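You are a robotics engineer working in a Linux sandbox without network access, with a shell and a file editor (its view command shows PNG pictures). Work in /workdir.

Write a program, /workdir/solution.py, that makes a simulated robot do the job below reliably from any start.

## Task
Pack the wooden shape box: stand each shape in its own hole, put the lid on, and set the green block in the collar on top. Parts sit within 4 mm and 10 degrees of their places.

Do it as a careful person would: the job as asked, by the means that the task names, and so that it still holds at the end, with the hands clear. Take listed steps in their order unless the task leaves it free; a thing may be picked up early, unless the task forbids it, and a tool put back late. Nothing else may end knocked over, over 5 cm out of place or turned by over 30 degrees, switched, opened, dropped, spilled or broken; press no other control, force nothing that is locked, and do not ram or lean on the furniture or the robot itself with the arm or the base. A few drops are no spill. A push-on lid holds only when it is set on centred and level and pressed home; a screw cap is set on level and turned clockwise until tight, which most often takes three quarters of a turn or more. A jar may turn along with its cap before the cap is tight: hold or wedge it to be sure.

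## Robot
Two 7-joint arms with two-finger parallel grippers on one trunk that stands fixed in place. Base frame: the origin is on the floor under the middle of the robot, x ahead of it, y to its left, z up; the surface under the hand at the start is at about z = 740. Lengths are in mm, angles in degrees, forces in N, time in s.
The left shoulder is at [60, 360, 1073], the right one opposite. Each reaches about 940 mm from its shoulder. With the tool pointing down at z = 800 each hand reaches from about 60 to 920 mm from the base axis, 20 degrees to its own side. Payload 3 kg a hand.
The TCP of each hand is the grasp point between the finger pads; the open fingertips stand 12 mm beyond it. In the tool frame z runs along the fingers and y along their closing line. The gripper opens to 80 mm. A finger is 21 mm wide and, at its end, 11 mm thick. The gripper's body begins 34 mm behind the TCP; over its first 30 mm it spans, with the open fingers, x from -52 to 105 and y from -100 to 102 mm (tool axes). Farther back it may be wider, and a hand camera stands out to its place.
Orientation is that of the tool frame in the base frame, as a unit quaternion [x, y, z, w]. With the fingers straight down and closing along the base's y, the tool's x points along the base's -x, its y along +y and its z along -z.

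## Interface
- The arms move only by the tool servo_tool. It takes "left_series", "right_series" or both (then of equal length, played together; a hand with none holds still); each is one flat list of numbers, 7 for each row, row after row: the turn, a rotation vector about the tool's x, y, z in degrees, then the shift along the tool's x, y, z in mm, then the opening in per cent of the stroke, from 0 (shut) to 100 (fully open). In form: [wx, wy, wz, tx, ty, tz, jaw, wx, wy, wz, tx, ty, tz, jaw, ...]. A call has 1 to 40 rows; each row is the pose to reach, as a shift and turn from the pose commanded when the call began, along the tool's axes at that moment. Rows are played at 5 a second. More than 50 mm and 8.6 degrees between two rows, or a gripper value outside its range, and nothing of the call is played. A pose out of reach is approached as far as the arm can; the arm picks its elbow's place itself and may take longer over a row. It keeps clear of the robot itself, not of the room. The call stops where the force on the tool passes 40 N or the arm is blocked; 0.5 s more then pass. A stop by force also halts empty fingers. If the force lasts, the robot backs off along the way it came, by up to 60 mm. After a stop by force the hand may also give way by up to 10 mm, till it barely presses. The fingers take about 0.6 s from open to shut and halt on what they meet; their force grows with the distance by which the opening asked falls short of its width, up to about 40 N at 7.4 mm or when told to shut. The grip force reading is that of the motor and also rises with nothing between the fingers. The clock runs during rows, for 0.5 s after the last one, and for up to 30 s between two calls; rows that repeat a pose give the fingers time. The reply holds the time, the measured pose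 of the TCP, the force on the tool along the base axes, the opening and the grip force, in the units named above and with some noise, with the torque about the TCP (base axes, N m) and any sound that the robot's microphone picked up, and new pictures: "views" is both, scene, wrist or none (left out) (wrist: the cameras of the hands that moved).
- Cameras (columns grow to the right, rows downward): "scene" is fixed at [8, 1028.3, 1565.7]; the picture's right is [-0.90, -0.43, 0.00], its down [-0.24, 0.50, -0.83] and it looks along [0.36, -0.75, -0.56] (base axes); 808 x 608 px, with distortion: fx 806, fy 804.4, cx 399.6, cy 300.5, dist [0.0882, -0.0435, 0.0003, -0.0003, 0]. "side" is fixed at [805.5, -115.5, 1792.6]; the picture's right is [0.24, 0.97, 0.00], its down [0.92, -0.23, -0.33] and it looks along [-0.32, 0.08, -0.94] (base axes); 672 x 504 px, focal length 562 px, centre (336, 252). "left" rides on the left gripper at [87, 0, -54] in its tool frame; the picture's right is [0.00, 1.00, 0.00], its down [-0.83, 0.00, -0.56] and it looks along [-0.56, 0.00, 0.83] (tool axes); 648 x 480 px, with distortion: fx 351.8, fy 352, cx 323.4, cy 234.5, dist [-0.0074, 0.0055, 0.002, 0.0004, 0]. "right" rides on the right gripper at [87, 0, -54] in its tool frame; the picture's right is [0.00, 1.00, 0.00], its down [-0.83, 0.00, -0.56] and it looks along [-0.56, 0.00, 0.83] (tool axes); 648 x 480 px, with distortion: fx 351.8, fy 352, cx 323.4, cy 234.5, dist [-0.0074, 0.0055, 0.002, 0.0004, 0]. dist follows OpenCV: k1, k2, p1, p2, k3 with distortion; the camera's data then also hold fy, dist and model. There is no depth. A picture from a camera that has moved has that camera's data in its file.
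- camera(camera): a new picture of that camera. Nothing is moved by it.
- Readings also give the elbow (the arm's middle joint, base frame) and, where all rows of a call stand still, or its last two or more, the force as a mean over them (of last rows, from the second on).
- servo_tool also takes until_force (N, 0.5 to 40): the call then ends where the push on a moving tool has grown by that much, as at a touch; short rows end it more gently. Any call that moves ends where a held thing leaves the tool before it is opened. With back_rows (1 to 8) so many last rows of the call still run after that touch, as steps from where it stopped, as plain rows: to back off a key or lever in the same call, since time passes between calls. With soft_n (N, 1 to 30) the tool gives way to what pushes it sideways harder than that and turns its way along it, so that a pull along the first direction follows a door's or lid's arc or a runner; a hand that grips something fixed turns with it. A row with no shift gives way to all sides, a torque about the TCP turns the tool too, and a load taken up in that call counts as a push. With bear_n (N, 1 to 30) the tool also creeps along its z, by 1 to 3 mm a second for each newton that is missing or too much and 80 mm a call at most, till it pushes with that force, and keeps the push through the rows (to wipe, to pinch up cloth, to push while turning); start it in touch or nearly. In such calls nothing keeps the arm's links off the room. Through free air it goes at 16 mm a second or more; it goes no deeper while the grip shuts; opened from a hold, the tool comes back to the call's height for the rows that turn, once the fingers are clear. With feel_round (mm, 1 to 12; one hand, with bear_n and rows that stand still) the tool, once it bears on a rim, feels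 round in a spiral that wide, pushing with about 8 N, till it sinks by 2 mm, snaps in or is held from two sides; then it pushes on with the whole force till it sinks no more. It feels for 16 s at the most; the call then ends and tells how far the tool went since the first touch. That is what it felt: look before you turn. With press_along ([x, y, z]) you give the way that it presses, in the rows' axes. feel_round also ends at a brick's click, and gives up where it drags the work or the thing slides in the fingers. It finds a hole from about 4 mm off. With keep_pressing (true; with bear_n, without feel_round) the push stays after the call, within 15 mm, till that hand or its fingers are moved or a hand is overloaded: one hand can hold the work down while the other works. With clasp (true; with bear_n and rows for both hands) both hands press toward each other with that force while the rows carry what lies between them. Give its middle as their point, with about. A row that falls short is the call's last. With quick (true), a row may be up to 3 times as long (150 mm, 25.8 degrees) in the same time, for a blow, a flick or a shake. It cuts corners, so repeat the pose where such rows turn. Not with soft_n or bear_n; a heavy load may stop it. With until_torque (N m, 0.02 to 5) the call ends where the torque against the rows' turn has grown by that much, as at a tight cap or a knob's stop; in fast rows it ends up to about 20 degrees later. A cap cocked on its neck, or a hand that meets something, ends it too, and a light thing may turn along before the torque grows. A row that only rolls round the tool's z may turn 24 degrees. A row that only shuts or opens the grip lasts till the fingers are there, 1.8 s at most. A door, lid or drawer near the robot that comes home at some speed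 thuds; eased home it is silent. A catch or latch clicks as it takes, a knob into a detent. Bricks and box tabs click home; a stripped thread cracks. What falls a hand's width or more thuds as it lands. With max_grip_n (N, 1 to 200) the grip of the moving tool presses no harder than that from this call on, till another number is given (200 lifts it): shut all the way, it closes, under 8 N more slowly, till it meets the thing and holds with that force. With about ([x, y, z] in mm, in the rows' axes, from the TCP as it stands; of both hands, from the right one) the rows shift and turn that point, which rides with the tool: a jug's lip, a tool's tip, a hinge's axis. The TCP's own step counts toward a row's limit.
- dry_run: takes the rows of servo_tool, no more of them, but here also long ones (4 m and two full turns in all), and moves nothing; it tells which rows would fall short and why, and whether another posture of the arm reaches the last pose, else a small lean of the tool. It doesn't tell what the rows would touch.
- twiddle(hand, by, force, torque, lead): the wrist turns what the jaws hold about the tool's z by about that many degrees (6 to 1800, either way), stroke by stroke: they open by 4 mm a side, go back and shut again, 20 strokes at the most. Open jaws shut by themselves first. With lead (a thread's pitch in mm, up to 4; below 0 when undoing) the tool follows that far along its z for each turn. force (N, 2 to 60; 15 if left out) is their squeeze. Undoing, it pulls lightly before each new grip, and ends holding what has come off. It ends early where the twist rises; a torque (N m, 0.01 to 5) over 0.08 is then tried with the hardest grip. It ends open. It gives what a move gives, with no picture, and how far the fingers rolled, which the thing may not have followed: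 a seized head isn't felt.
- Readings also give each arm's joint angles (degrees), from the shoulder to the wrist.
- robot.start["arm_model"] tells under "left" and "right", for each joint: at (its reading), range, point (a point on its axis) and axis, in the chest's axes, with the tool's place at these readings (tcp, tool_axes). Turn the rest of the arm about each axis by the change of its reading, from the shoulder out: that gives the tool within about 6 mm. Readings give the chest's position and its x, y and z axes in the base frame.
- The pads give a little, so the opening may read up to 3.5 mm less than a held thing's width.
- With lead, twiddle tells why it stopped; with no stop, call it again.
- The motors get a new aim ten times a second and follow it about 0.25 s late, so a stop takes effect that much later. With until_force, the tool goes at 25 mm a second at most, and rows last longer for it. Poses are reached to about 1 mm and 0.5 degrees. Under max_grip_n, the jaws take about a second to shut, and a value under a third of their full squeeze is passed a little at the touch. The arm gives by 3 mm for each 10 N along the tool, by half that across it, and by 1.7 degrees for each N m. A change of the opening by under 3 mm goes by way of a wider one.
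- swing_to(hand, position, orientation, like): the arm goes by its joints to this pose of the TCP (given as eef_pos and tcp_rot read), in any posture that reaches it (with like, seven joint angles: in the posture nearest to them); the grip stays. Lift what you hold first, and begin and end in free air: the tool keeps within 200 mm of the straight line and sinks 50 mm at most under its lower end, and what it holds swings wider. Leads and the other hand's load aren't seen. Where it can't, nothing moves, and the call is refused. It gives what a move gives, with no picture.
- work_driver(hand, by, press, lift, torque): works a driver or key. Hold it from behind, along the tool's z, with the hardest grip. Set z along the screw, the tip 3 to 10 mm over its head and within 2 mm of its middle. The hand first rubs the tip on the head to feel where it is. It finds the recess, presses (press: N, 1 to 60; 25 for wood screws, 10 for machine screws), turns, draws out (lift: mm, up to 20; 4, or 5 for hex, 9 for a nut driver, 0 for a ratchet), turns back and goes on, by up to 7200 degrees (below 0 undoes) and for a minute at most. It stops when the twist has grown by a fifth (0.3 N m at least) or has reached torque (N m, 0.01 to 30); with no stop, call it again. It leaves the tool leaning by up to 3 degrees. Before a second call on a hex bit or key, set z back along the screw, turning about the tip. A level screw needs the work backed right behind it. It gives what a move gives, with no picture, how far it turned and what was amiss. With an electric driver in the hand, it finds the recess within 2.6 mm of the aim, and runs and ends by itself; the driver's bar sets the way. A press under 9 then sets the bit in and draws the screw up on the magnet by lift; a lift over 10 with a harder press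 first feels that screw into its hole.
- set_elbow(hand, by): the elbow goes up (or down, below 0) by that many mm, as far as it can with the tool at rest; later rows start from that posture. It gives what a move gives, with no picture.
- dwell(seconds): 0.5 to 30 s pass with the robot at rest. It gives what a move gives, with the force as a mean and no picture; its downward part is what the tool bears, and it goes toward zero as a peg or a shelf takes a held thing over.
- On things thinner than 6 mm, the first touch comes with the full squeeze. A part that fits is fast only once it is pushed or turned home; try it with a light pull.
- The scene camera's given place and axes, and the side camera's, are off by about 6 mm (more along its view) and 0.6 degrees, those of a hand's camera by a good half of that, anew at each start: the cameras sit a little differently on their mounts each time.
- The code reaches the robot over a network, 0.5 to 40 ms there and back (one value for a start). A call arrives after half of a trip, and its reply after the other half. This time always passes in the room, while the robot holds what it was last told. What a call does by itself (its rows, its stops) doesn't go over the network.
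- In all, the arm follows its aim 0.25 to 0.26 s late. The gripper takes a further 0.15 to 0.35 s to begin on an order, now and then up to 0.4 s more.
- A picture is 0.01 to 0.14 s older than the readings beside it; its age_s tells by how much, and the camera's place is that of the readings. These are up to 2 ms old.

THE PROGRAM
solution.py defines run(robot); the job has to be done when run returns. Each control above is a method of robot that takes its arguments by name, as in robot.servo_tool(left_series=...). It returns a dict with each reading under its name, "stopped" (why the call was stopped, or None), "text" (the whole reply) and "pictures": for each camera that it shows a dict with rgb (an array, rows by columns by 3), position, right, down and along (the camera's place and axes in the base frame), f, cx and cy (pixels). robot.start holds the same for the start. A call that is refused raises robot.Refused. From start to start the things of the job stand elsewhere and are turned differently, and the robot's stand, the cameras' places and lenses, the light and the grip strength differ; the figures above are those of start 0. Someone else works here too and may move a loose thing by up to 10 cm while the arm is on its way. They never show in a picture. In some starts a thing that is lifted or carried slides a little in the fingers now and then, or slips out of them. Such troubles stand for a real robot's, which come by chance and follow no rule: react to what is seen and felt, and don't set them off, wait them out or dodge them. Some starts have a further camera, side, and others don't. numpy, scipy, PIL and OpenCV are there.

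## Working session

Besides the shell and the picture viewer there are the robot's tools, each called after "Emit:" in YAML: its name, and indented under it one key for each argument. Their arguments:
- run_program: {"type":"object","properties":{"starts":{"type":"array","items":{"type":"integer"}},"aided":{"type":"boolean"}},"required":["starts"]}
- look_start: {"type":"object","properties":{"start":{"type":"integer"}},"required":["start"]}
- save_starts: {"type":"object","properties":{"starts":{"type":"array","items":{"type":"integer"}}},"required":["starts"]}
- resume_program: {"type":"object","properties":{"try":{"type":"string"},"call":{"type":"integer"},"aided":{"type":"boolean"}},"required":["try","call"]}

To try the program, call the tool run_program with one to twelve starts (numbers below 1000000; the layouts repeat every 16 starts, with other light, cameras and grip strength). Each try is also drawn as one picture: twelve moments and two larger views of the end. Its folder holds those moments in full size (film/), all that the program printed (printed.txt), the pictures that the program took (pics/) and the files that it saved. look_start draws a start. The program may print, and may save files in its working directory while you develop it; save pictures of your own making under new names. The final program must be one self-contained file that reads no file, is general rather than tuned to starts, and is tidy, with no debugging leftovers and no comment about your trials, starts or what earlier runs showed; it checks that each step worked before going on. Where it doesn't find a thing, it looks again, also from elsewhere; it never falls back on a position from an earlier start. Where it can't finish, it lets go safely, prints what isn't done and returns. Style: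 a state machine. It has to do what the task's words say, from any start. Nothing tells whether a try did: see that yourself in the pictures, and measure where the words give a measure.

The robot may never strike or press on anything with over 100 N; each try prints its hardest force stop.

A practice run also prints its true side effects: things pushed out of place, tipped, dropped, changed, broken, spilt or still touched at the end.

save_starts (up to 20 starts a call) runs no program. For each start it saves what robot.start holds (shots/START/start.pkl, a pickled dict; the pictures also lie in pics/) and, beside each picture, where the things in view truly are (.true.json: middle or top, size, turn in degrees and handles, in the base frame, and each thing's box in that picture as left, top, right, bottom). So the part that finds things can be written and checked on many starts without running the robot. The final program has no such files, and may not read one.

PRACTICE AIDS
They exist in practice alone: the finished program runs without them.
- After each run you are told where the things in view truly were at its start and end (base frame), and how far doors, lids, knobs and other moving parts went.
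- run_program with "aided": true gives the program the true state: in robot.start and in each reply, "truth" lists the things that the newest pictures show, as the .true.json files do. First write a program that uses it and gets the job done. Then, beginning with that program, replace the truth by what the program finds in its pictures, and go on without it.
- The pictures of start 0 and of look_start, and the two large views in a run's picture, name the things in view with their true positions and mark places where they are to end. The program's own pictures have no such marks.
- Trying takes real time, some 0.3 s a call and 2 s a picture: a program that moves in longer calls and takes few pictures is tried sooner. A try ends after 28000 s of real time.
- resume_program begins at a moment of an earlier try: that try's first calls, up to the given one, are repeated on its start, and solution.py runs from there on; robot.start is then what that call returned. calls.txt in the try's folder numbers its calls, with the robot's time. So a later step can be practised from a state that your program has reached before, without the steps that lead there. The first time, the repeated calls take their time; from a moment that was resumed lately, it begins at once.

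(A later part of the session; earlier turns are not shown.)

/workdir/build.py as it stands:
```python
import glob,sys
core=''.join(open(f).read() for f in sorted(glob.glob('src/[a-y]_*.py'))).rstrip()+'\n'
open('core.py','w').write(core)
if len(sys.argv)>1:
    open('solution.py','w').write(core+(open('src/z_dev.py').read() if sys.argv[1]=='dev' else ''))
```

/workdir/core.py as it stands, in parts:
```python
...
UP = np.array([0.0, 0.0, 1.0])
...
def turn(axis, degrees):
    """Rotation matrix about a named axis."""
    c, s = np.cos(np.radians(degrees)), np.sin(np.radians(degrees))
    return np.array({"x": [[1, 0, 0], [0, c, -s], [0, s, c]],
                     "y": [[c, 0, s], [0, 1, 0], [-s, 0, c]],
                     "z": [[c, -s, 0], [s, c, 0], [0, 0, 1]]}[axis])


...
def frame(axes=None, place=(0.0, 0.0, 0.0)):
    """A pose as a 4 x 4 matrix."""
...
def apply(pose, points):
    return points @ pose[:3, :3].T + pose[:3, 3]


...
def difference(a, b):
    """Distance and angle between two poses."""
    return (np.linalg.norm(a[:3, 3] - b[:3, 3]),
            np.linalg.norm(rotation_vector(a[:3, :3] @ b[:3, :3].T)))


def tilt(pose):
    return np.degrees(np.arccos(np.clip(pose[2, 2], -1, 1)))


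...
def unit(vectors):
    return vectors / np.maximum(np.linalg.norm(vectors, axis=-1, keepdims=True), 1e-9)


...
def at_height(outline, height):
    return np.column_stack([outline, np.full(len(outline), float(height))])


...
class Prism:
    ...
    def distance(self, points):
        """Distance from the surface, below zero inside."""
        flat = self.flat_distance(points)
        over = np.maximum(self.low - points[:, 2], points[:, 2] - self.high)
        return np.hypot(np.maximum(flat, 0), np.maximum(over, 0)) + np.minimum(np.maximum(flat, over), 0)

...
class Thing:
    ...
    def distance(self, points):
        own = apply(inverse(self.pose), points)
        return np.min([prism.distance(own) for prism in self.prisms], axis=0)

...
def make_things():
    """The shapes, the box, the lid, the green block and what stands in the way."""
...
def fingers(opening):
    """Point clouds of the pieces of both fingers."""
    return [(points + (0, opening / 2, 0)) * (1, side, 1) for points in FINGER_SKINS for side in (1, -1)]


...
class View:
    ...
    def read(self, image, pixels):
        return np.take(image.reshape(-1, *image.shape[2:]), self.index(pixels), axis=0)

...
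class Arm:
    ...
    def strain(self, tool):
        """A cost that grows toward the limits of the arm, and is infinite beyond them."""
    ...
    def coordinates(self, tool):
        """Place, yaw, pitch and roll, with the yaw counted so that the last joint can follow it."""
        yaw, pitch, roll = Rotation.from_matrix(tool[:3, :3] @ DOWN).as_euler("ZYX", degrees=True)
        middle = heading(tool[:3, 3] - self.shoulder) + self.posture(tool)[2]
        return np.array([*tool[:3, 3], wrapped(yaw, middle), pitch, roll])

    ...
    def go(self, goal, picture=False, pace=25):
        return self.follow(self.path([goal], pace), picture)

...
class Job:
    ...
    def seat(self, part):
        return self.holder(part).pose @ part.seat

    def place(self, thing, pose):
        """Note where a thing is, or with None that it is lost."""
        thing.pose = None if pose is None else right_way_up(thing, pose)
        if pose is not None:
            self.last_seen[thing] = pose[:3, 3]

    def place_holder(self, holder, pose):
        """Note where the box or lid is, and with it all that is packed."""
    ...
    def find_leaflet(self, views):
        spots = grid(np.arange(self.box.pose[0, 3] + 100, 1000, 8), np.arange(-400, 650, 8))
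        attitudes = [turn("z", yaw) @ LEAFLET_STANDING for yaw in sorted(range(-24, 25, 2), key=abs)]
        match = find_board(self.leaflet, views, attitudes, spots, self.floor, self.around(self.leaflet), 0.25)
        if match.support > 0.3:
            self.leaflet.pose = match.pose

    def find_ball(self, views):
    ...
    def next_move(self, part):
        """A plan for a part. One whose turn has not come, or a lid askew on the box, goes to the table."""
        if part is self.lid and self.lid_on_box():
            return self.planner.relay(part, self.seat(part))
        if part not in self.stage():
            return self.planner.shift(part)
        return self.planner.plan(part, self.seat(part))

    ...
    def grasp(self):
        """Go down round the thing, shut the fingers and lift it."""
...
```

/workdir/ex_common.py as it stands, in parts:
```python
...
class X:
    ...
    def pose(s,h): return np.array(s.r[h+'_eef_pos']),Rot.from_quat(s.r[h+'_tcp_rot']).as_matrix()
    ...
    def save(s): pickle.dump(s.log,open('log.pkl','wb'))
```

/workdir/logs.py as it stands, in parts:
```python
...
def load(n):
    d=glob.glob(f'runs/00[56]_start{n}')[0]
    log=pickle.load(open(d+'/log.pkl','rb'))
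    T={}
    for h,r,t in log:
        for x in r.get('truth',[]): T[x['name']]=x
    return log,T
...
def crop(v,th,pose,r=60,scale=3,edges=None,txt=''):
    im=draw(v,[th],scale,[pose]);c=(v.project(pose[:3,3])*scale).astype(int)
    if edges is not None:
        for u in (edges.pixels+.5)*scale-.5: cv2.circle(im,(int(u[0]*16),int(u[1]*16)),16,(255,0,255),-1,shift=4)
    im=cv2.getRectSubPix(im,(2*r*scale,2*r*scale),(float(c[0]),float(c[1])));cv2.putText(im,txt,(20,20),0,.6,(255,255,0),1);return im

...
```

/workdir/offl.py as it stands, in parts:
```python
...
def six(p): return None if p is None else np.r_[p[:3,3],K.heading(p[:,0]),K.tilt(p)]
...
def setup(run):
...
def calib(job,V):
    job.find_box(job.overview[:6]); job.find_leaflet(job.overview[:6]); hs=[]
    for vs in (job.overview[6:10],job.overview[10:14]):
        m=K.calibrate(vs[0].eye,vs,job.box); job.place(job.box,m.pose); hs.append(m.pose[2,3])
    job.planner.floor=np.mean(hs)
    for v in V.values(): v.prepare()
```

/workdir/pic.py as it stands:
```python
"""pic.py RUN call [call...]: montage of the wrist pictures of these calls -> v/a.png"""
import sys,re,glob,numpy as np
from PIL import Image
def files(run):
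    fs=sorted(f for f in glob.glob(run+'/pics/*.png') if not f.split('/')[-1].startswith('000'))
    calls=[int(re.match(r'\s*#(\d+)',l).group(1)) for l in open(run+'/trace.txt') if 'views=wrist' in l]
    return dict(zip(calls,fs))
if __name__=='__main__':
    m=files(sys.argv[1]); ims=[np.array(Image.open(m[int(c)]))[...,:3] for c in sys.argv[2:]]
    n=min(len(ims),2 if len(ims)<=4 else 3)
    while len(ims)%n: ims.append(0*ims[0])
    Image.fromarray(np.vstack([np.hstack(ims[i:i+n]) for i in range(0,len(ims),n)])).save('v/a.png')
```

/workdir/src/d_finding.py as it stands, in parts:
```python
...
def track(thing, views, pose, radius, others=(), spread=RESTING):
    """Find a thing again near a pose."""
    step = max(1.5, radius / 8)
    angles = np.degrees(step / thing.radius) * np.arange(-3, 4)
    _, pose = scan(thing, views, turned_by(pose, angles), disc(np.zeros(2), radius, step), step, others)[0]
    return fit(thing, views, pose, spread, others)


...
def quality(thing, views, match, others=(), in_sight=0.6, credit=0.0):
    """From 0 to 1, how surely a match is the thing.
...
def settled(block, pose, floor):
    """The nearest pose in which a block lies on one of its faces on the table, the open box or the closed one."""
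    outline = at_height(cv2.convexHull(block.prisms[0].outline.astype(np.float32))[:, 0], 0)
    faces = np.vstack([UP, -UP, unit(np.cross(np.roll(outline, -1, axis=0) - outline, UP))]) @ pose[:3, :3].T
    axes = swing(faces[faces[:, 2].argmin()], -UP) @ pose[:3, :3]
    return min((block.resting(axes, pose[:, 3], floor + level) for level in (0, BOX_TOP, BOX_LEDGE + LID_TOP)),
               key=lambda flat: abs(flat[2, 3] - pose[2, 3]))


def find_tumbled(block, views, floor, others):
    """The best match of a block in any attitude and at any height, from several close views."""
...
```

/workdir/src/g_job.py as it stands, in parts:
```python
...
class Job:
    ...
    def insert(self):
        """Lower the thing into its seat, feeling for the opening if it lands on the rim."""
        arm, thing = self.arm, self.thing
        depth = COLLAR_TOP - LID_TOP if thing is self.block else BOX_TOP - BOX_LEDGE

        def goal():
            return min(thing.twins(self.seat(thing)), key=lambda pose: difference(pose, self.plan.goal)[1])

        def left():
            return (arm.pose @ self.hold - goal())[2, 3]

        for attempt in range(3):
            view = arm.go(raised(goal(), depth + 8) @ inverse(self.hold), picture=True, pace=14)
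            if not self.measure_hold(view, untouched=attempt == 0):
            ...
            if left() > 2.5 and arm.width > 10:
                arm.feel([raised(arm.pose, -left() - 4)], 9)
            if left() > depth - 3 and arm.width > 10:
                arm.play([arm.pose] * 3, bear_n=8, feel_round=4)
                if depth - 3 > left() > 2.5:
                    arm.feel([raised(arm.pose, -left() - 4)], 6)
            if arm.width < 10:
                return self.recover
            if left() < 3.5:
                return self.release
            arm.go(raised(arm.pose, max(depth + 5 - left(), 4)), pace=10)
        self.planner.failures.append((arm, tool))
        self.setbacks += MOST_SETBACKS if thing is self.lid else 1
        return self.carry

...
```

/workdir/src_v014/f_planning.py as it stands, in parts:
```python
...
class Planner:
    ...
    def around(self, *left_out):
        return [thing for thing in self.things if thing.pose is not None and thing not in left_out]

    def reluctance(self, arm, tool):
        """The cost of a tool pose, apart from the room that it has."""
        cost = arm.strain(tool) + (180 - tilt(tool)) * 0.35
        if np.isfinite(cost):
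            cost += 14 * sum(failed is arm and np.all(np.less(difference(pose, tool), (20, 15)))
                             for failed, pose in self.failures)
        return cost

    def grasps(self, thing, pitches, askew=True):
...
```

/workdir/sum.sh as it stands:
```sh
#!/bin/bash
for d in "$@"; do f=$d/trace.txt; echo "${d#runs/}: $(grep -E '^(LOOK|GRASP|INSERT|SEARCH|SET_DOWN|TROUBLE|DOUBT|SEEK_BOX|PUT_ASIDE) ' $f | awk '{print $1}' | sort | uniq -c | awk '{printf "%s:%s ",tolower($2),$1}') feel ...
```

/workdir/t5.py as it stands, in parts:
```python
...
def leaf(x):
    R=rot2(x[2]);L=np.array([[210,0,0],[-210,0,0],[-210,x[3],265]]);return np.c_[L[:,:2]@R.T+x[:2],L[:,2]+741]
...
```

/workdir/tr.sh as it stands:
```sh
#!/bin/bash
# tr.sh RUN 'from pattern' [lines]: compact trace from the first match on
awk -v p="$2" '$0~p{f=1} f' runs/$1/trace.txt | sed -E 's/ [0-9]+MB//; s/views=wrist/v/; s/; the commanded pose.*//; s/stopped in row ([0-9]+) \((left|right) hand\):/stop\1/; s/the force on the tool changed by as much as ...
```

```bash
cd /workdir && ./tr.sh 017_start114 TROUBLE 9 | cut -c1-130; awk '/^LOOK clover/{n++} n>=2' runs/017_start114/trace.txt | awk '/^INSPECT/{exit} 1' | grep -vE '^  #[0-9]+ . [0-9.]+ .*\] *$' | sed -E 's/ [0-9]+MB//; s/views=wrist/v/; s/; the commanded pose.*//; s/\.0\b//g; s/, /,/g; s/ F \[[^]]*\]//' | cut -c1-120 | head -70; grep -B4 feel_round runs/017_start114/trace.txt | grep -E '^INSERT|holder|feel_r' | cut -c1-80
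```

```text
TROUBLE stop9 the held thing left the tool
RECOVER clover 60s
CHOOSE clover 60s
SEARCH clover 60s
  holder False [594.6,174.84,739.93,-90.28,0.08]
  seated clover False q 0.00 sup 0.00 n 0 [0,-1.5,0,-8.9,0]
  tumbled 0.49 [276.11,-157.68,761.78,103.73,90.1]
  located False None truth (77,[276,-161,758],-76,90)
  seated clover False q 0.00 sup 0.00 n 0 [0,-1.5,-0,-8.9,0]
LOOK clover 121s
  #158 r 437.8 [285.5,-154.9,848.6] w 55 v 
  thing False q 0.03 sup 0.08 n 74 [168.23,-199.34,760.06,44.81,0]
SEARCH clover 122s
  #160 r 442.7 [306.8,-78.5,916.6] w 80.1 v 
  #162 r 447.5 [362.4,-125.2,915.5] w 80.1 v 
  #164 r 451.2 [291.3,-141.8,919.9] w 80.1 v 
  holder True [594.34,174.75,740.26,-90.21,0.02]
  seated clover False q 0.00 sup 0.00 n 1 [0,-1.5,-0,-8.9,0]
  tumbled 0.52 [276.46,-156.95,763.13,103.48,89.96]
  located True [276,-157,763,103,90] truth (164,[276,-161,758],-76,90)
CHOOSE clover 138s
  plan clover left TABLE 53.53 pick [286,-155,763,14,51,0] put [450,-30,770,-189,-39,-0] w 42.47 55.47
LOOK clover 140s
  #168 l 478.5 [286.7,-153.8,848.2] w 55 v 
  thing True q 0.51 sup 0.51 n 68 [275.39,-156.91,763.13,-78.64,89.96]
  plan clover left TABLE 49.2 pick [285,-155,763,12,51,0] put [450,-30,770,-201,-39,-0] w 42.47 55.47
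GRASP clover 142s
  #169 l 482.3 [285.4,-155.6,792.1] w 55 v 
  #170 l 485.2 [285.9,-155.3,763.5] w 55 until_force=6 
  #172 l 489.1 [285.4,-155.9,848.4] w 34.5 v 
  hold 1 moved [-4,0.3,3.8,23.4,0,28.3]
CARRY clover 144s
  #176 l 502.2 [456.6,-28.6,801.5] w 34.5 v 
  hold 0.89 moved [-0,-0.1,0,0.2,-0,0.4]
SET_DOWN clover 144s
  #177 l 505.1 [456.7,-28.3,770.8] w 34.5 until_force=4 stopped in row 12 (left hand): the force on the tool changed by 
RELEASE clover 144s
  #180 l 509.7 [455.9,-27.4,851.5] w 79.5 v 
  thing True q 0.82 sup 0.82 n 67 [451.45,-30.67,760.07,148.86,0]
CHOOSE clover 144s
  plan clover left packs 0.06 pick [451,-31,776,-166,-0,0] put [658,111,806,-45,-0,-0] w 36.09 49.09
LOOK clover 144s
  #182 l 513.3 [451.9,-30.4,860] w 49.5 v 
  thing True q 0.74 sup 0.74 n 74 [451.14,-29.99,760.07,148.94,0]
  plan clover left packs 0.01 pick [451,-30,776,-166,-0,0] put [658,111,806,-45,-0,-0] w 36.09 49.09
GRASP clover 145s
  #183 l 515.6 [450.4,-31.5,805.3] w 49.5 v 
  #184 l 518.7 [452.3,-29.2,776.7] w 49.5 until_force=6 
  #186 l 522.5 [451.2,-28.5,861.3] w 34.6 v 
  hold 1 moved [-0,0.2,0,0,0,-0]
CARRY clover 146s
  #188 l 528.1 [657,111,865.2] w 34.6 v 
  hold 0.81 moved [-0.2,0.2,0.1,0,0,0.5]
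  holder True [594.77,175.8,740.27,-90.28,0.06]
INSERT clover 146s
  #189 l 530.2 [657.6,112.2,834.4] w 34.6 v 
  hold 0.73 moved [0.2,-0.1,0,0,-0,1.1]
  holder True [594.75,175.81,740.39,-90.35,0.05]
  #190 l 534.4 [657.1,110.9,811.7] w 34.2 until_force=5 stopped in row 10 (left hand): the force on the tool changed by 
  #191 l 535.5 [657.6,110.8,811.7] w 34.2 until_force=9 stopped in row 3 (left hand): the force on the tool changed by a
  #193 l 538.1 [657.4,111.6,833.8] w 34.2 v 
  hold 0.76 moved [6,-0.1,1.8,-1,0.3,-1.6]
  holder True [594.36,176.19,740.88,-90.35,0.07]
  #194 l 541.5 [660.6,108.3,829.8] w 34.2 until_force=5 stopped in row 7 (left hand): the force on the tool changed by a
  #195 l 542.6 [660.6,108.3,829.8] w 34.2 until_force=9 stopped in row 3 (left hand): the force on the tool changed by a
  #196 l 548.5 [658.7,110.9,811.8] w 34.2 bear_n=8 feel_round=4 stopped in row 3 (left hand): it sank and bears again,or
RELEASE clover 149s
  #199 l 553 [661.3,110.5,892.2] w 80.1 v 
  holder True [594.87,175.46,740.41,-90.29,0.01]
  seated clover True q 0.76 sup 0.76 n 46 [0.8,1,-0.3,-0.7,0.5]
CHOOSE clover 150s
  holder True [595.38, 175.01, 739.68, -90.38, 0.03]
  #61 l 171.5 [657.6, 173.7, 807.7] w 22.1 F [0.2, -0.1, 0.6] bear_n=8 feel_roun
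  holder True [594.36, 176.19, 740.88, -90.35, 0.07]
  #196 l 548.5 [658.7, 110.9, 811.8] w 34.2 F [-0.8, 0.0, 0.9] bear_n=8 feel_rou
```

```bash
cd /workdir && export OMP_NUM_THREADS=1 && python3 - <<'EOF'
def sub(f,a,b):
    s=open(f).read(); assert s.count(a)==1,(f,a,s.count(a)); open(f,'w').write(s.replace(a,b))
sub('src/d_finding.py','''    """The nearest pose in which a block lies on one of its faces on the table, the open box or the closed one."""
    outline = at_height(cv2.convexHull(block.prisms[0].outline.astype(np.float32))[:, 0], 0)
    faces = np.vstack([UP, -UP, unit(np.cross(np.roll(outline, -1, axis=0) - outline, UP))]) @ pose[:3, :3].T
''','''    """The nearest pose in which a block lies steadily on the table, the open box or the closed one."""
    starts = at_height(cv2.convexHull(block.prisms[0].outline.astype(np.float32))[:, 0], 0)
    ends = np.roll(starts, -1, axis=0)
    sides = ends - starts
    steady = (starts * sides).sum(axis=1) * (ends * sides).sum(axis=1) < 0
    faces = np.vstack([UP, -UP, unit(np.cross(sides[steady], UP))]) @ pose[:3, :3].T
''')
sub('src/g_job.py','''            if left() < 3.5:
                return self.release
''','''            if left() < (3.5 if thing is self.lid else depth / 2):
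                return self.release
''')
sub('src/g_job.py','''        """Lower the thing into its seat, feeling for the opening if it lands on the rim."""
''','''        """Lower the thing into its seat, feeling for the opening if it lands on the rim.

        A block that stops more than halfway in has slid in the fingers, and is home or sinks home when let go.
        """
''')
EOF
python3 build.py && cat > t33.py <<'EOF'
from offl import *
sh=K.make_things()
for b in sh[0]+[sh[3]]:
    print(b.name,sorted({round(K.settled(b,K.frame(K.turn('y',90)@K.turn('z',a),(0,0,20)),0)[2,3],1).item() for a in range(0,360,3)}))
job,V=setup('runs/017_start114'); calib(job,V); ks=sorted(V); b=job.shapes[2]
first=[k for k in ks if k>=73][:3]; print(first)
for g in (first,[160,162,164]):
    vs=[V[k] for k in g]; s,p=K.find_tumbled(b,vs,job.floor,[job.box]); print(s,six(p))
for k in (158,168):
    m=K.track(b,[V[k]],p,9); print(k,K.quality(b,[V[k]],m),six(m.pose))
Image.fromarray(np.hstack([crop(V[k],b,p,60,3) for k in (160,162,164,168)])).save('v/a.png')
EOF
python3 t33.py
```

```text
star [17.4]
parallelogram [11.8, 14.9]
clover [17.7]
rectangle [12.2, 12.3, 19.2]
diamond [15.7]
square [14.4]
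oval [15.9]
hexagon [16.8]
green block [16.9]
[73, 75, 77]
0.45712918660287083 [ 275.97 -158.41  758.38  110.23   90.03]
0.5858215962441315 [ 277.67 -160.39  758.3   103.85   89.95]
158 0.6233766233766234 [ 275.93 -160.69  758.3   104.08   89.95]
168 0.9107142857142857 [ 275.79 -160.87  758.3   103.92   89.95]
```

View /workdir/v/a.png

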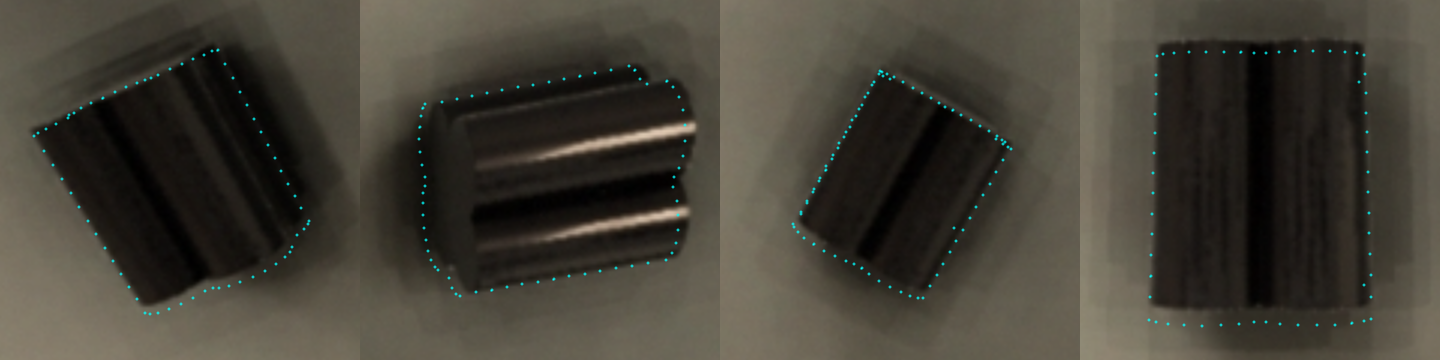

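```bash
cd /workdir && sed -i "s/^SEED, P_BOX.*/SEED, P_BOX, P_MOVE, P_DROP, LATE = 2, 0.08, 0.0, {'any': 0.4, 'clover': 1.0, 'oval': 0.8, 'lid': 0.6, 'green block': 0.7}, ()/" src/z_dev.py && python3 build.py dev && cat sm.sh
```

```text
#!/bin/bash
for r in "$@"; do echo "== $r"; ./tr.sh $r 'CHOOSE' 2000 | grep -E 'SABO|TROUBLE|located|False|DOUBT|ASIDE|SEEK|slanting|SET_DOWN|Error' | grep -vE 'seated .* False q 0.[0-3]|TROUBLE dropped' | sed -E 's/truth \([0-9]+,/T/; s/SABOTAGE/SAB/' | uniq | cut -c1-90 | tr '\n' ';' | sed 's/;SAB/\nSAB/g; s/  / /g'; echo; done
```

Emit:
run_program:
  starts: [115,121,126,127]
  aided: true

```text
start 115: the program ran to its end; ended at 983 s after 377 calls; force stops 0; side effects: none; picture: runs/018_start115/film.png
truly, at the start (base frame, mm): square shape middle [450.0, 107.0, 760.0], turned -146.0 degrees; oval shape middle [563.0, 22.0, 760.0], turned -155.0 degrees; hexagon shape middle [740.0, -28.0, 760.0], turned 85.0 degrees; rectangle shape middle [751.0, 127.0, 760.0], turned 31.0 degrees; diamond shape middle [645.0, -3.0, 760.0], turned 126.0 degrees; star shape middle [479.0, -63.0, 760.0], turned -118.0 degrees; parallelogram shape middle [430.0, -141.0, 760.0], turned 7.0 degrees; clover shape middle [420.0, -204.0, 760.0], turned -71.0 degrees; shape box lid middle [583.0, 442.0, 772.0], turned -170.0 degrees; top block middle [671.0, -211.0, 760.0], turned 69.0 degrees; shape box middle [595.0, 175.0, 764.0], turned -90.0 degrees; tennis ball middle [812.0, -289.0, 777.0], turned 98.0 degrees; battery pack middle [710.0, -330.0, 749.0], turned -84.0 degrees; odds dish middle [812.0, -289.0, 753.0], turned 98.0 degrees; rumble motor middle [695.0, -405.0, 751.0], turned -90.0 degrees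; brass thumb nut middle [750.0, -405.0, 748.0], turned -90.0 degrees
truly, at the end (base frame, mm): square shape middle [530.0, 239.0, 790.0], turned 20.0 degrees; oval shape middle [532.0, 176.0, 790.0], turned -180.0 degrees; hexagon shape middle [531.0, 110.0, 790.0], turned 89.0 degrees; rectangle shape middle [596.0, 238.0, 790.0], turned -89.0 degrees; diamond shape middle [596.0, 111.0, 790.0], turned 180.0 degrees; star shape middle [661.0, 240.0, 790.0], turned -90.0 degrees; parallelogram shape middle [658.0, 175.0, 790.0], turned 90.0 degrees; clover shape middle [659.0, 111.0, 790.0], turned -45.0 degrees; shape box lid middle [595.0, 175.0, 802.0], turned -89.0 degrees; top block middle [595.0, 176.0, 840.0], turned 46.0 degrees; face plate middle [565.0, -415.0, 748.0], turned -89.0 degrees; rumble motor middle [695.0, -460.0, 751.0], turned -90.0 degrees; console case middle [598.0, -715.0, 761.0], turned -90.0 degrees; joystick module middle [700.0, -520.0, 758.0], turned -78.0 degrees; rumble motor middle [695.0, -405.0, 751.0], turned -90.0 degrees
Trouble: stopped in row 9 (left hand): the held thing left the tool; the commanded pose is now the measured one
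The parallelogram slipped out of the fingers.
Trouble: dropped
The parallelogram slipped out of the fingers.
Trouble: dropped
The clover slipped out of the fingers.
Trouble: dropped
The rectangle slipped out of the fingers.
Trouble: dropped
The diamond slipped out of the fingers.
Trouble: dropped
The oval slipped out of the fingers.
Trouble: stopped in row 15 (left hand): the held thing left the tool; the commanded pose is now the measured one
The diamond slipped out of the fingers.
Trouble: dropped
The lid slipped out of the fingers.
The box is packed.

start 121: the program ran to its end; ended at 846 s after 325 calls; force stops 0; side effects: none; picture: runs/018_start121/film.png
truly, at the start (base frame, mm): square shape middle [486.0, -222.0, 760.0], turned -174.0 degrees; oval shape middle [449.0, -35.0, 760.0], turned -83.0 degrees; hexagon shape middle [631.0, -246.0, 760.0], turned -148.0 degrees; rectangle shape middle [695.0, -36.0, 760.0], turned -130.0 degrees; diamond shape middle [610.0, -173.0, 760.0], turned 102.0 degrees; star shape middle [769.0, -195.0, 760.0], turned 82.0 degrees; parallelogram shape middle [409.0, -102.0, 760.0], turned 150.0 degrees; clover shape middle [599.0, -71.0, 760.0], turned 133.0 degrees; shape box lid middle [468.0, 401.0, 772.0], turned -118.0 degrees; top block middle [305.0, -21.0, 760.0], turned -159.0 degrees; shape box middle [595.0, 125.0, 764.0], turned -90.0 degrees; face plate middle [565.0, -465.0, 748.0], turned -89.0 degrees; battery pack middle [710.0, -380.0, 749.0], turned -84.0 degrees; rumble motor middle [695.0, -455.0, 751.0], turned -90.0 degrees; rumble motor middle [695.0, -510.0, 751.0], turned -90.0 degrees; brass thumb nut middle [750.0, -455.0, 748.0], turned -90.0 degrees
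truly, at the end (base frame, mm): square shape middle [530.0, 189.0, 790.0], turned 18.0 degrees; oval shape middle [530.0, 125.0, 790.0], turned 179.0 degrees; hexagon shape middle [531.0, 61.0, 790.0], turned -91.0 degrees; rectangle shape middle [594.0, 190.0, 790.0], turned -90.0 degrees; diamond shape middle [595.0, 62.0, 790.0], turned -1.0 degrees; star shape middle [658.0, 190.0, 790.0], turned 54.0 degrees; parallelogram shape middle [660.0, 125.0, 790.0], turned -90.0 degrees; clover shape middle [659.0, 62.0, 790.0], turned 45.0 degrees; shape box lid middle [596.0, 124.0, 802.0], turned 90.0 degrees; top block middle [595.0, 124.0, 840.0], turned -179.0 degrees; face plate middle [565.0, -465.0, 748.0], turned -89.0 degrees; rumble motor middle [695.0, -455.0, 751.0], turned -90.0 degrees; rumble motor middle [695.0, -510.0, 751.0], turned -90.0 degrees; joystick module middle [700.0, -570.0, 758.0], turned -78.0 degrees; battery pack middle [710.0, -380.0, 749.0], turned -84.0 degrees
Trouble: dropped
The parallelogram slipped out of the fingers.
Trouble: dropped
The clover slipped out of the fingers.
Trouble: dropped
The rectangle slipped out of the fingers.
Trouble: dropped
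The diamond slipped out of the fingers.
Trouble: dropped
The oval slipped out of the fingers.
Trouble: dropped
The green block slipped out of the fingers.
The box is packed.

start 126: the program ran to its end; ended at 629 s after 255 calls; force stops 0; side effects: none; picture: runs/018_start126/film.png
truly, at the start (base frame, mm): square shape middle [688.0, 25.0, 760.0], turned -142.0 degrees; oval shape middle [531.0, -90.0, 760.0], turned 77.0 degrees; hexagon shape middle [446.0, -58.0, 760.0], turned -112.0 degrees; rectangle shape middle [664.0, -228.0, 760.0], turned -109.0 degrees; diamond shape middle [420.0, 51.0, 760.0], turned 69.0 degrees; star shape middle [484.0, 28.0, 760.0], turned -92.0 degrees; parallelogram shape middle [751.0, -14.0, 760.0], turned 62.0 degrees; clover shape middle [659.0, -86.0, 760.0], turned -115.0 degrees; shape box lid middle [407.0, 467.0, 772.0], turned 124.0 degrees; top block middle [755.0, -122.0, 760.0], turned -23.0 degrees; shape box middle [595.0, 175.0, 764.0], turned -90.0 degrees; battery pack middle [710.0, -330.0, 749.0], turned -84.0 degrees; tennis ball middle [863.0, -187.0, 777.0], turned 85.0 degrees; rumble motor middle [695.0, -405.0, 751.0], turned -90.0 degrees; odds dish middle [863.0, -187.0, 753.0], turned 85.0 degrees; face plate middle [565.0, -415.0, 748.0], turned -89.0 degrees
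truly, at the end (base frame, mm): square shape middle [531.0, 240.0, 790.0], turned -70.0 degrees; oval shape middle [530.0, 175.0, 790.0], turned 0.0 degrees; hexagon shape middle [532.0, 111.0, 790.0], turned -30.0 degrees; rectangle shape middle [595.0, 239.0, 790.0], turned -90.0 degrees; diamond shape middle [596.0, 111.0, 790.0], turned -180.0 degrees; star shape middle [661.0, 239.0, 790.0], turned -89.0 degrees; parallelogram shape middle [659.0, 175.0, 790.0], turned 91.0 degrees; clover shape middle [659.0, 112.0, 790.0], turned -135.0 degrees; shape box lid middle [595.0, 176.0, 802.0], turned 180.0 degrees; top block middle [595.0, 176.0, 840.0], turned 44.0 degrees; face plate middle [565.0, -415.0, 748.0], turned -89.0 degrees; rumble motor middle [695.0, -460.0, 751.0], turned -90.0 degrees; console case middle [598.0, -715.0, 761.0], turned -90.0 degrees; joystick module middle [700.0, -520.0, 758.0], turned -78.0 degrees; rumble motor middle [695.0, -405.0, 751.0], turned -90.0 degrees
Trouble: dropped
The clover slipped out of the fingers.
Trouble: dropped
The parallelogram slipped out of the fingers.
Trouble: dropped
The lid slipped out of the fingers.
Trouble: dropped
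The green block slipped out of the fingers.
The box is packed.

start 127: the program ran to its end; ended at 906 s after 363 calls; force stops 0; side effects: none; picture: runs/018_start127/film.png
truly, at the start (base frame, mm): square shape middle [759.0, -158.0, 760.0], turned 27.0 degrees; oval shape middle [563.0, -29.0, 760.0], turned 129.0 degrees; hexagon shape middle [487.0, 37.0, 760.0], turned 108.0 degrees; rectangle shape middle [460.0, 171.0, 760.0], turned -110.0 degrees; diamond shape middle [730.0, -25.0, 760.0], turned -39.0 degrees; star shape middle [519.0, -281.0, 760.0], turned -126.0 degrees; parallelogram shape middle [557.0, -138.0, 760.0], turned 42.0 degrees; clover shape middle [647.0, -103.0, 760.0], turned 17.0 degrees; shape box lid middle [698.0, 400.0, 772.0], turned 89.0 degrees; top block middle [851.0, -84.0, 760.0], turned -89.0 degrees; shape box middle [645.0, 125.0, 764.0], turned -90.0 degrees; battery pack middle [760.0, -380.0, 749.0], turned -84.0 degrees; face plate middle [615.0, -465.0, 748.0], turned -89.0 degrees; shape set leaflet middle [957.0, 172.0, 873.0], turned -92.0 degrees; rumble motor middle [745.0, -455.0, 751.0], turned -90.0 degrees; tennis ball middle [913.0, -331.0, 777.0], turned 90.0 degrees
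truly, at the end (base frame, mm): square shape middle [581.0, 190.0, 790.0], turned 21.0 degrees; oval shape middle [581.0, 126.0, 790.0], turned 180.0 degrees; hexagon shape middle [581.0, 61.0, 790.0], turned 29.0 degrees; rectangle shape middle [645.0, 188.0, 789.0], turned -90.0 degrees; diamond shape middle [645.0, 62.0, 790.0], turned 3.0 degrees; star shape middle [709.0, 188.0, 790.0], turned -162.0 degrees; parallelogram shape middle [709.0, 125.0, 790.0], turned 89.0 degrees; clover shape middle [709.0, 61.0, 790.0], turned -46.0 degrees; shape box lid middle [644.0, 127.0, 802.0], turned 90.0 degrees; top block middle [840.0, -69.0, 757.0], turned -125.0 degrees; face plate middle [615.0, -465.0, 748.0], turned -89.0 degrees
Trouble: dropped
The parallelogram slipped out of the fingers.
Trouble: dropped
The clover slipped out of the fingers.
Trouble: dropped
The rectangle slipped out of the fingers.
Trouble: dropped
The oval slipped out of the fingers.
Trouble: dropped
The lid slipped out of the fingers.
Trouble: dropped
The green block slipped out of the fingers.
Not done: green block not in place.
```

```bash
cd /workdir && ./sum.sh runs/018*; ./tr.sh 018_start127 'drop green' 200 | grep -v 'seated\|holder' | sed -E 's/truth \([0-9]+,/T/' | cut -c1-100 | head -24; grep -E 'map (leaf|ball)' runs/018_start127/trace.txt; python3 pic.py runs/018_start127 $(./tr.sh 018_start127 'drop green' 40 all | grep ' v *$' | sed -E 's/ *#([0-9]+).*/\1/' | head -2)
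```

```text
018_start115: grasp:22 insert:10 look:22 search:8 set_down:4 trouble:2  feel:1 holderF:0 unmapped:0 cal:2 223s 317MB
018_start121: grasp:20 insert:8 look:22 search:8 set_down:3  feel:0 holderF:0 unmapped:0 cal:2 197s 320MB
018_start126: grasp:15 insert:8 look:15 search:4 set_down:2  feel:0 holderF:0 unmapped:0 cal:2 123s 316MB
018_start127: grasp:34 insert:8 look:34 search:6 set_down:1  feel:1 holderF:1 unmapped:0 cal:2 214s 317MB
SABOTAGE drop green block 9 18
RECOVER green block 134s
CHOOSE green block 134s
SEARCH green block 134s
  tumbled 0.86 [839.62,-69.71,756.97,-158.21,90.02]
  located True [840,-70,757,-158,90] T[840,-69,757],-125,90)
CHOOSE green block 140s
  plan green block right TABLE 79.22 pick [826,-60,770,143,44,0] put [426,-71,777,120,-46,0] w 33.32
LOOK green block 141s
  thing True q 0.98 sup 0.98 n 54 [839.88,-69.51,756.97,-157.94,89.98]
  plan green block right TABLE 76.94 pick [826,-59,770,144,44,0] put [429,-69,777,135,-46,0] w 33.32
GRASP green block 143s
CHOOSE green block 143s
  plan green block right TABLE 90.58 pick [826,-60,770,144,44,0] put [429,-69,777,135,-46,0] w 33.32
LOOK green block 144s
  thing True q 0.93 sup 0.93 n 54 [839.95,-69.75,756.97,-157.92,89.98]
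  plan green block right TABLE 90.72 pick [826,-60,770,144,44,0] put [429,-69,777,135,-46,-0] w 33.3
GRASP green block 146s
CHOOSE green block 147s
  plan green block right TABLE 104.46 pick [826,-60,770,144,44,0] put [429,-69,777,135,-46,-0] w 33.
LOOK green block 148s
  thing True q 0.94 sup 0.94 n 54 [839.86,-69.66,756.97,-157.85,89.98]
  plan green block right TABLE 104.74 pick [826,-60,770,144,44,0] put [429,-69,777,135,-46,-0] w 33.
GRASP green block 150s
  map leaflet [861.0, 175.0, 746.0, -2.0, 90.0]
  map ball in its dish [907.0, -324.0, 740.0, 0.0, 0.0]
```

View /workdir/v/a.png

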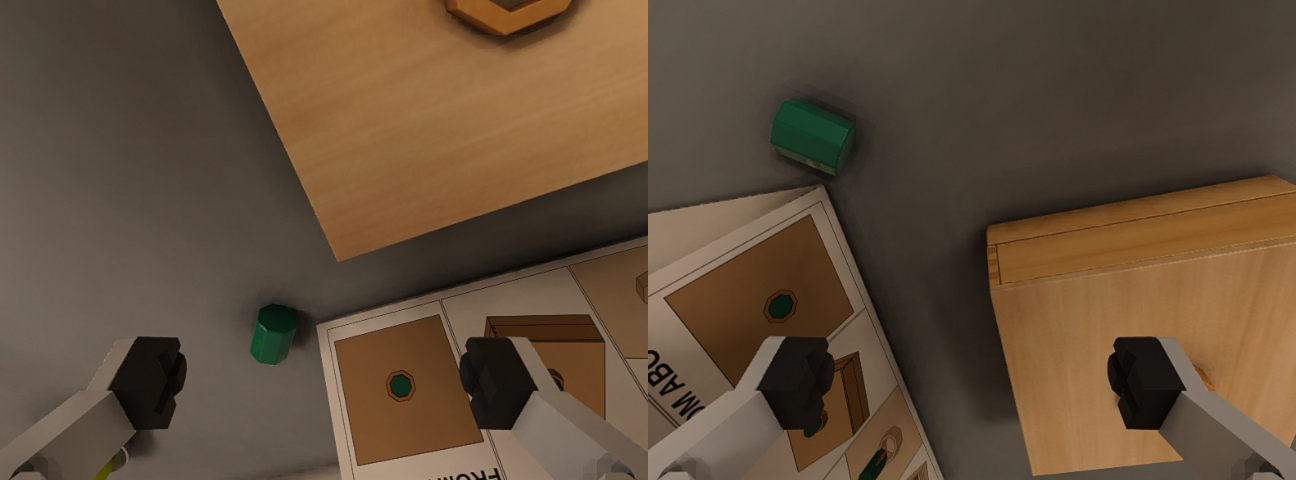

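```bash
cd /workdir && ./tr.sh 018_start127 'drop green' 200 all | awk '/^GRASP/{n++} n>=1&&n<=1' | cut -c1-125| head -9; ./tr.sh 018_start127 'drop green' 400 | grep '  plan' | cut -c20-95 | sed -E 's/TABLE [0-9.]+//' | cut -c1-40 | uniq -c
```

```text
GRASP green block 143s
  #274 r 689.7 [825.2,-58.5,799.2] w 40 F [-0.5,0.1,-0.2] v 
  #275 r 692.1 [826.9,-60.1,782.1] w 40 F [-0.3,0,0.6] until_force=6 stop9 touch
  #276 r 693.9 [827.1,-60,842.3] w 40 F [-0.8,-0.4,-0.6] 
CHOOSE green block 143s
  plan green block right TABLE 90.58 pick [826,-60,770,144,44,0] put [429,-69,777,135,-46,0] w 33.32 40.32
LOOK green block 144s
  #278 r 697.3 [825.9,-59.8,855.1] w 48 F [-0.6,-0.3,-0.2] v 
  thing True q 0.93 sup 0.93 n 54 [839.95,-69.75,756.97,-157.92,89.98]
      1 right  pick [826,-60,770,143,44,0] put [
      1 right  pick [826,-59,770,144,44,0] put [
      5 right  pick [826,-60,770,144,44,0] put [
      1 right  pick [826,-59,770,144,44,0] put [
      1 right  pick [826,-60,770,144,44,0] put [
      1 right  pick [826,-59,770,144,44,0] put [
      1 right  pick [826,-60,770,144,44,0] put [
      1 right  pick [826,-60,770,144,44,-0] put 
      3 right  pick [826,-60,770,144,44,0] put [
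      1 right  pick [826,-59,770,144,44,-0] put 
      1 right  pick [826,-60,770,144,44,-0] put 
      4 right  pick [826,-60,770,144,44,0] put [
      1 right  pick [826,-59,770,144,44,0] put [
      1 right  pick [826,-60,770,144,44,0] put [
      1 right  pick [826,-60,770,144,44,-0] put 
      3 right  pick [826,-60,770,144,44,0] put [
      1 right  pick [826,-59,770,144,44,0] put [
      2 right  pick [826,-60,770,144,44,0] put [
      1 right  pick [826,-60,770,144,44,-0] put 
      5 right  pick [826,-60,770,144,44,0] put [
```

```bash
cd /workdir && export OMP_NUM_THREADS=1 && cat runs/01[2-8]*/trace.txt | grep -E '^  plan .* TABLE' | grep -E 'pick \[[^]]*, (4[4-9]|5[0-9])\.0, -?0\.0\]' | grep -v '^  plan green block right TABLE [0-9]\{3\}' | sed -E 's/.*TABLE ([0-9]+).*/\1/' | sort -n | uniq -c | awk '{printf "%s×%s ",$2,$1}'; echo; cat > t34.py <<'EOF'
from offl import *
from scipy.spatial.transform import Rotation as Rot
log=pickle.load(open('runs/018_start127/rec.pkl','rb')); sh,box,lid,blk,leaf,ball=K.make_things()
r=log[275][2]; print(r['text'][:420])
tool=K.frame(Rot.from_quat(r['right_tcp_rot']).as_matrix(),r['right_eef_pos'])
lid.pose=K.frame(None,(644,127,770)); box.pose=K.frame(None,(645,125,740))
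Rz=K.turn('z',-92+90); leaf.pose=K.frame(Rz@K.LEAFLET_STANDING,np.array([957,172,740])-Rz[:,0]*95)
P=np.vstack(K.fingers(40)+[K.HAND_SKIN]); W=K.apply(tool,P)
for t in (lid,leaf): d=t.distance(W); print(t.name,d.min(),P[d.argmin()],W[d.argmin()])
print(W[:,2].min())
EOF
python3 t34.py; python3 pic.py runs/018_start127 274 278; ls runs/018_start127/film
```

```text
49×3 50×1 51×1 52×2 53×3 54×2 55×3 56×1 57×1 62×3 64×1 66×2 69×1 70×1 73×2 76×1 79×1 90×2 
clock: 692.1
left_eef_pos: [378.7, 478.9, 1030.2]
left_tcp_rot: [-0.002, 1.0, 0.0, 0.002]
left_contact_force: [-0.5, -0.3, 0.1]
left_torque: [0.0, -0.01, -0.01]
left_grip_width: 80.1
left_grip_force: 0.1
left_joint angles: [-26.0, -35.4, 5.6, 158.5, 4.0, 56.7, -23.5]
left_elbow: [-41.8, 303.4, 1379.3]
right_eef_pos: [826.9, -60.1, 782.1]
right_tcp_rot: [0.881, -0.288, 0.357, 0.117]
right_contact_force: [-0.3, 0.0, 0.
lid 11.075539903215047 [ -46.    -15.33 -105.  ] [750.35  14.99 825.43]
leaflet 18.379841693834898 [  9. -31.  12.] [857.17 -43.84 779.74]
767.2039997280662
00_0s.png
01_26s.png
02_66s.png
03_120s.png
04_170s.png
05_222s.png
06_310s.png
07_382s.png
08_534s.png
09_661s.png
10_859s.png
11_906s.png
```

View /workdir/v/a.png

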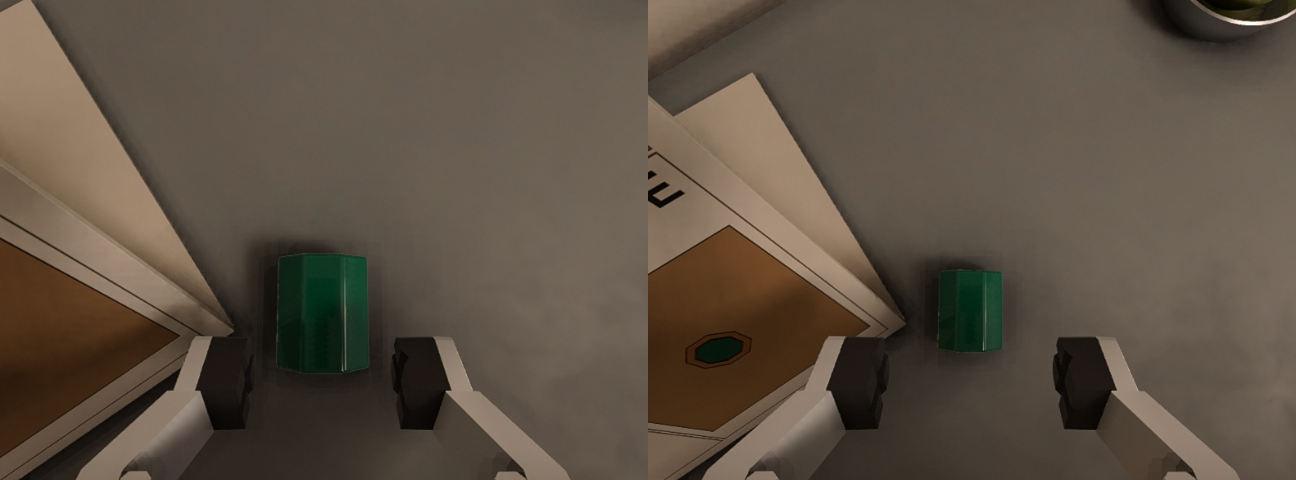

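```bash
cd /workdir && export OMP_NUM_THREADS=1 && python3 - <<'EOF'
def sub(f,a,b):
    s=open(f).read(); assert s.count(a)==1,(f,a,s.count(a)); open(f,'w').write(s.replace(a,b))
sub('src/f_planning.py','''        """The cost of a tool pose, apart from the room that it has."""
        cost = arm.strain(tool) + (180 - tilt(tool)) * 0.35
        if np.isfinite(cost):
            cost += 14 * sum(failed is arm and np.all(np.less(difference(pose, tool), (20, 15)))
                             for failed, pose in self.failures)
        return cost
''','''        """The cost of a tool pose, apart from the room that it has. One that has failed twice is ruled out."""
        cost = arm.strain(tool) + (180 - tilt(tool)) * 0.35
        if not np.isfinite(cost):
            return cost
        failed = sum(other is arm and np.all(np.less(difference(pose, tool), (20, 15)))
                     for other, pose in self.failures)
        return cost + 14 * failed if failed < 2 else np.inf
''')
EOF
python3 build.py dev && cat > t35.py <<'EOF'
from offl import *
job,V=setup('runs/018_start127'); calib(job,V); job.find_leaflet(job.overview[:6]); job.find_ball(job.overview[:6])
job.planner.is_bare=lambda *a:True
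job.packed=set(job.shapes)|{job.lid}; job.lid.pose=job.seat(job.lid); job.place_holder(job.box,job.box.pose) if 0 else None
b=job.block; ks=[k for k in sorted(V) if k>255][:6]
for i in range(len(ks)-2):
    s,p=K.find_tumbled(b,[V[k] for k in ks[i:i+3]],job.floor,job.around())
    if s>.7: break
job.place(b,p); print(s,six(p))
for i in range(9):
    t=time.process_time(); pl=job.next_move(b)
    if not pl: print(None); break
    a=pl.grasp.arm; print(a.side,'%.0f'%pl.cost,a.coordinates(pl.grasp.tool).round(),six(pl.goal).round(),pl.grasp.opening,'%.0fs'%(time.process_time()-t)); job.planner.failures.append((a,pl.grasp.tool))
EOF
python3 t35.py
```

```text
0.8646875 [ 839.62  -69.71  756.97 -158.21   90.02]
right 83 [826. -60. 770. 143.  44.   0.] [420. -60. 760. 135.   0.] 40.320360661923296 1s
right 97 [826. -60. 770. 143.  44.   0.] [420. -60. 760. 135.   0.] 40.320360661923296 1s
right 30 [840. -70. 757.  53. -20.   0.] [420. -60. 757. -45.  90.] 52.51103886933802 1s
right 44 [840. -70. 757.  53. -20.   0.] [420. -60. 757. -45.  90.] 52.51103886933802 1s
None
```

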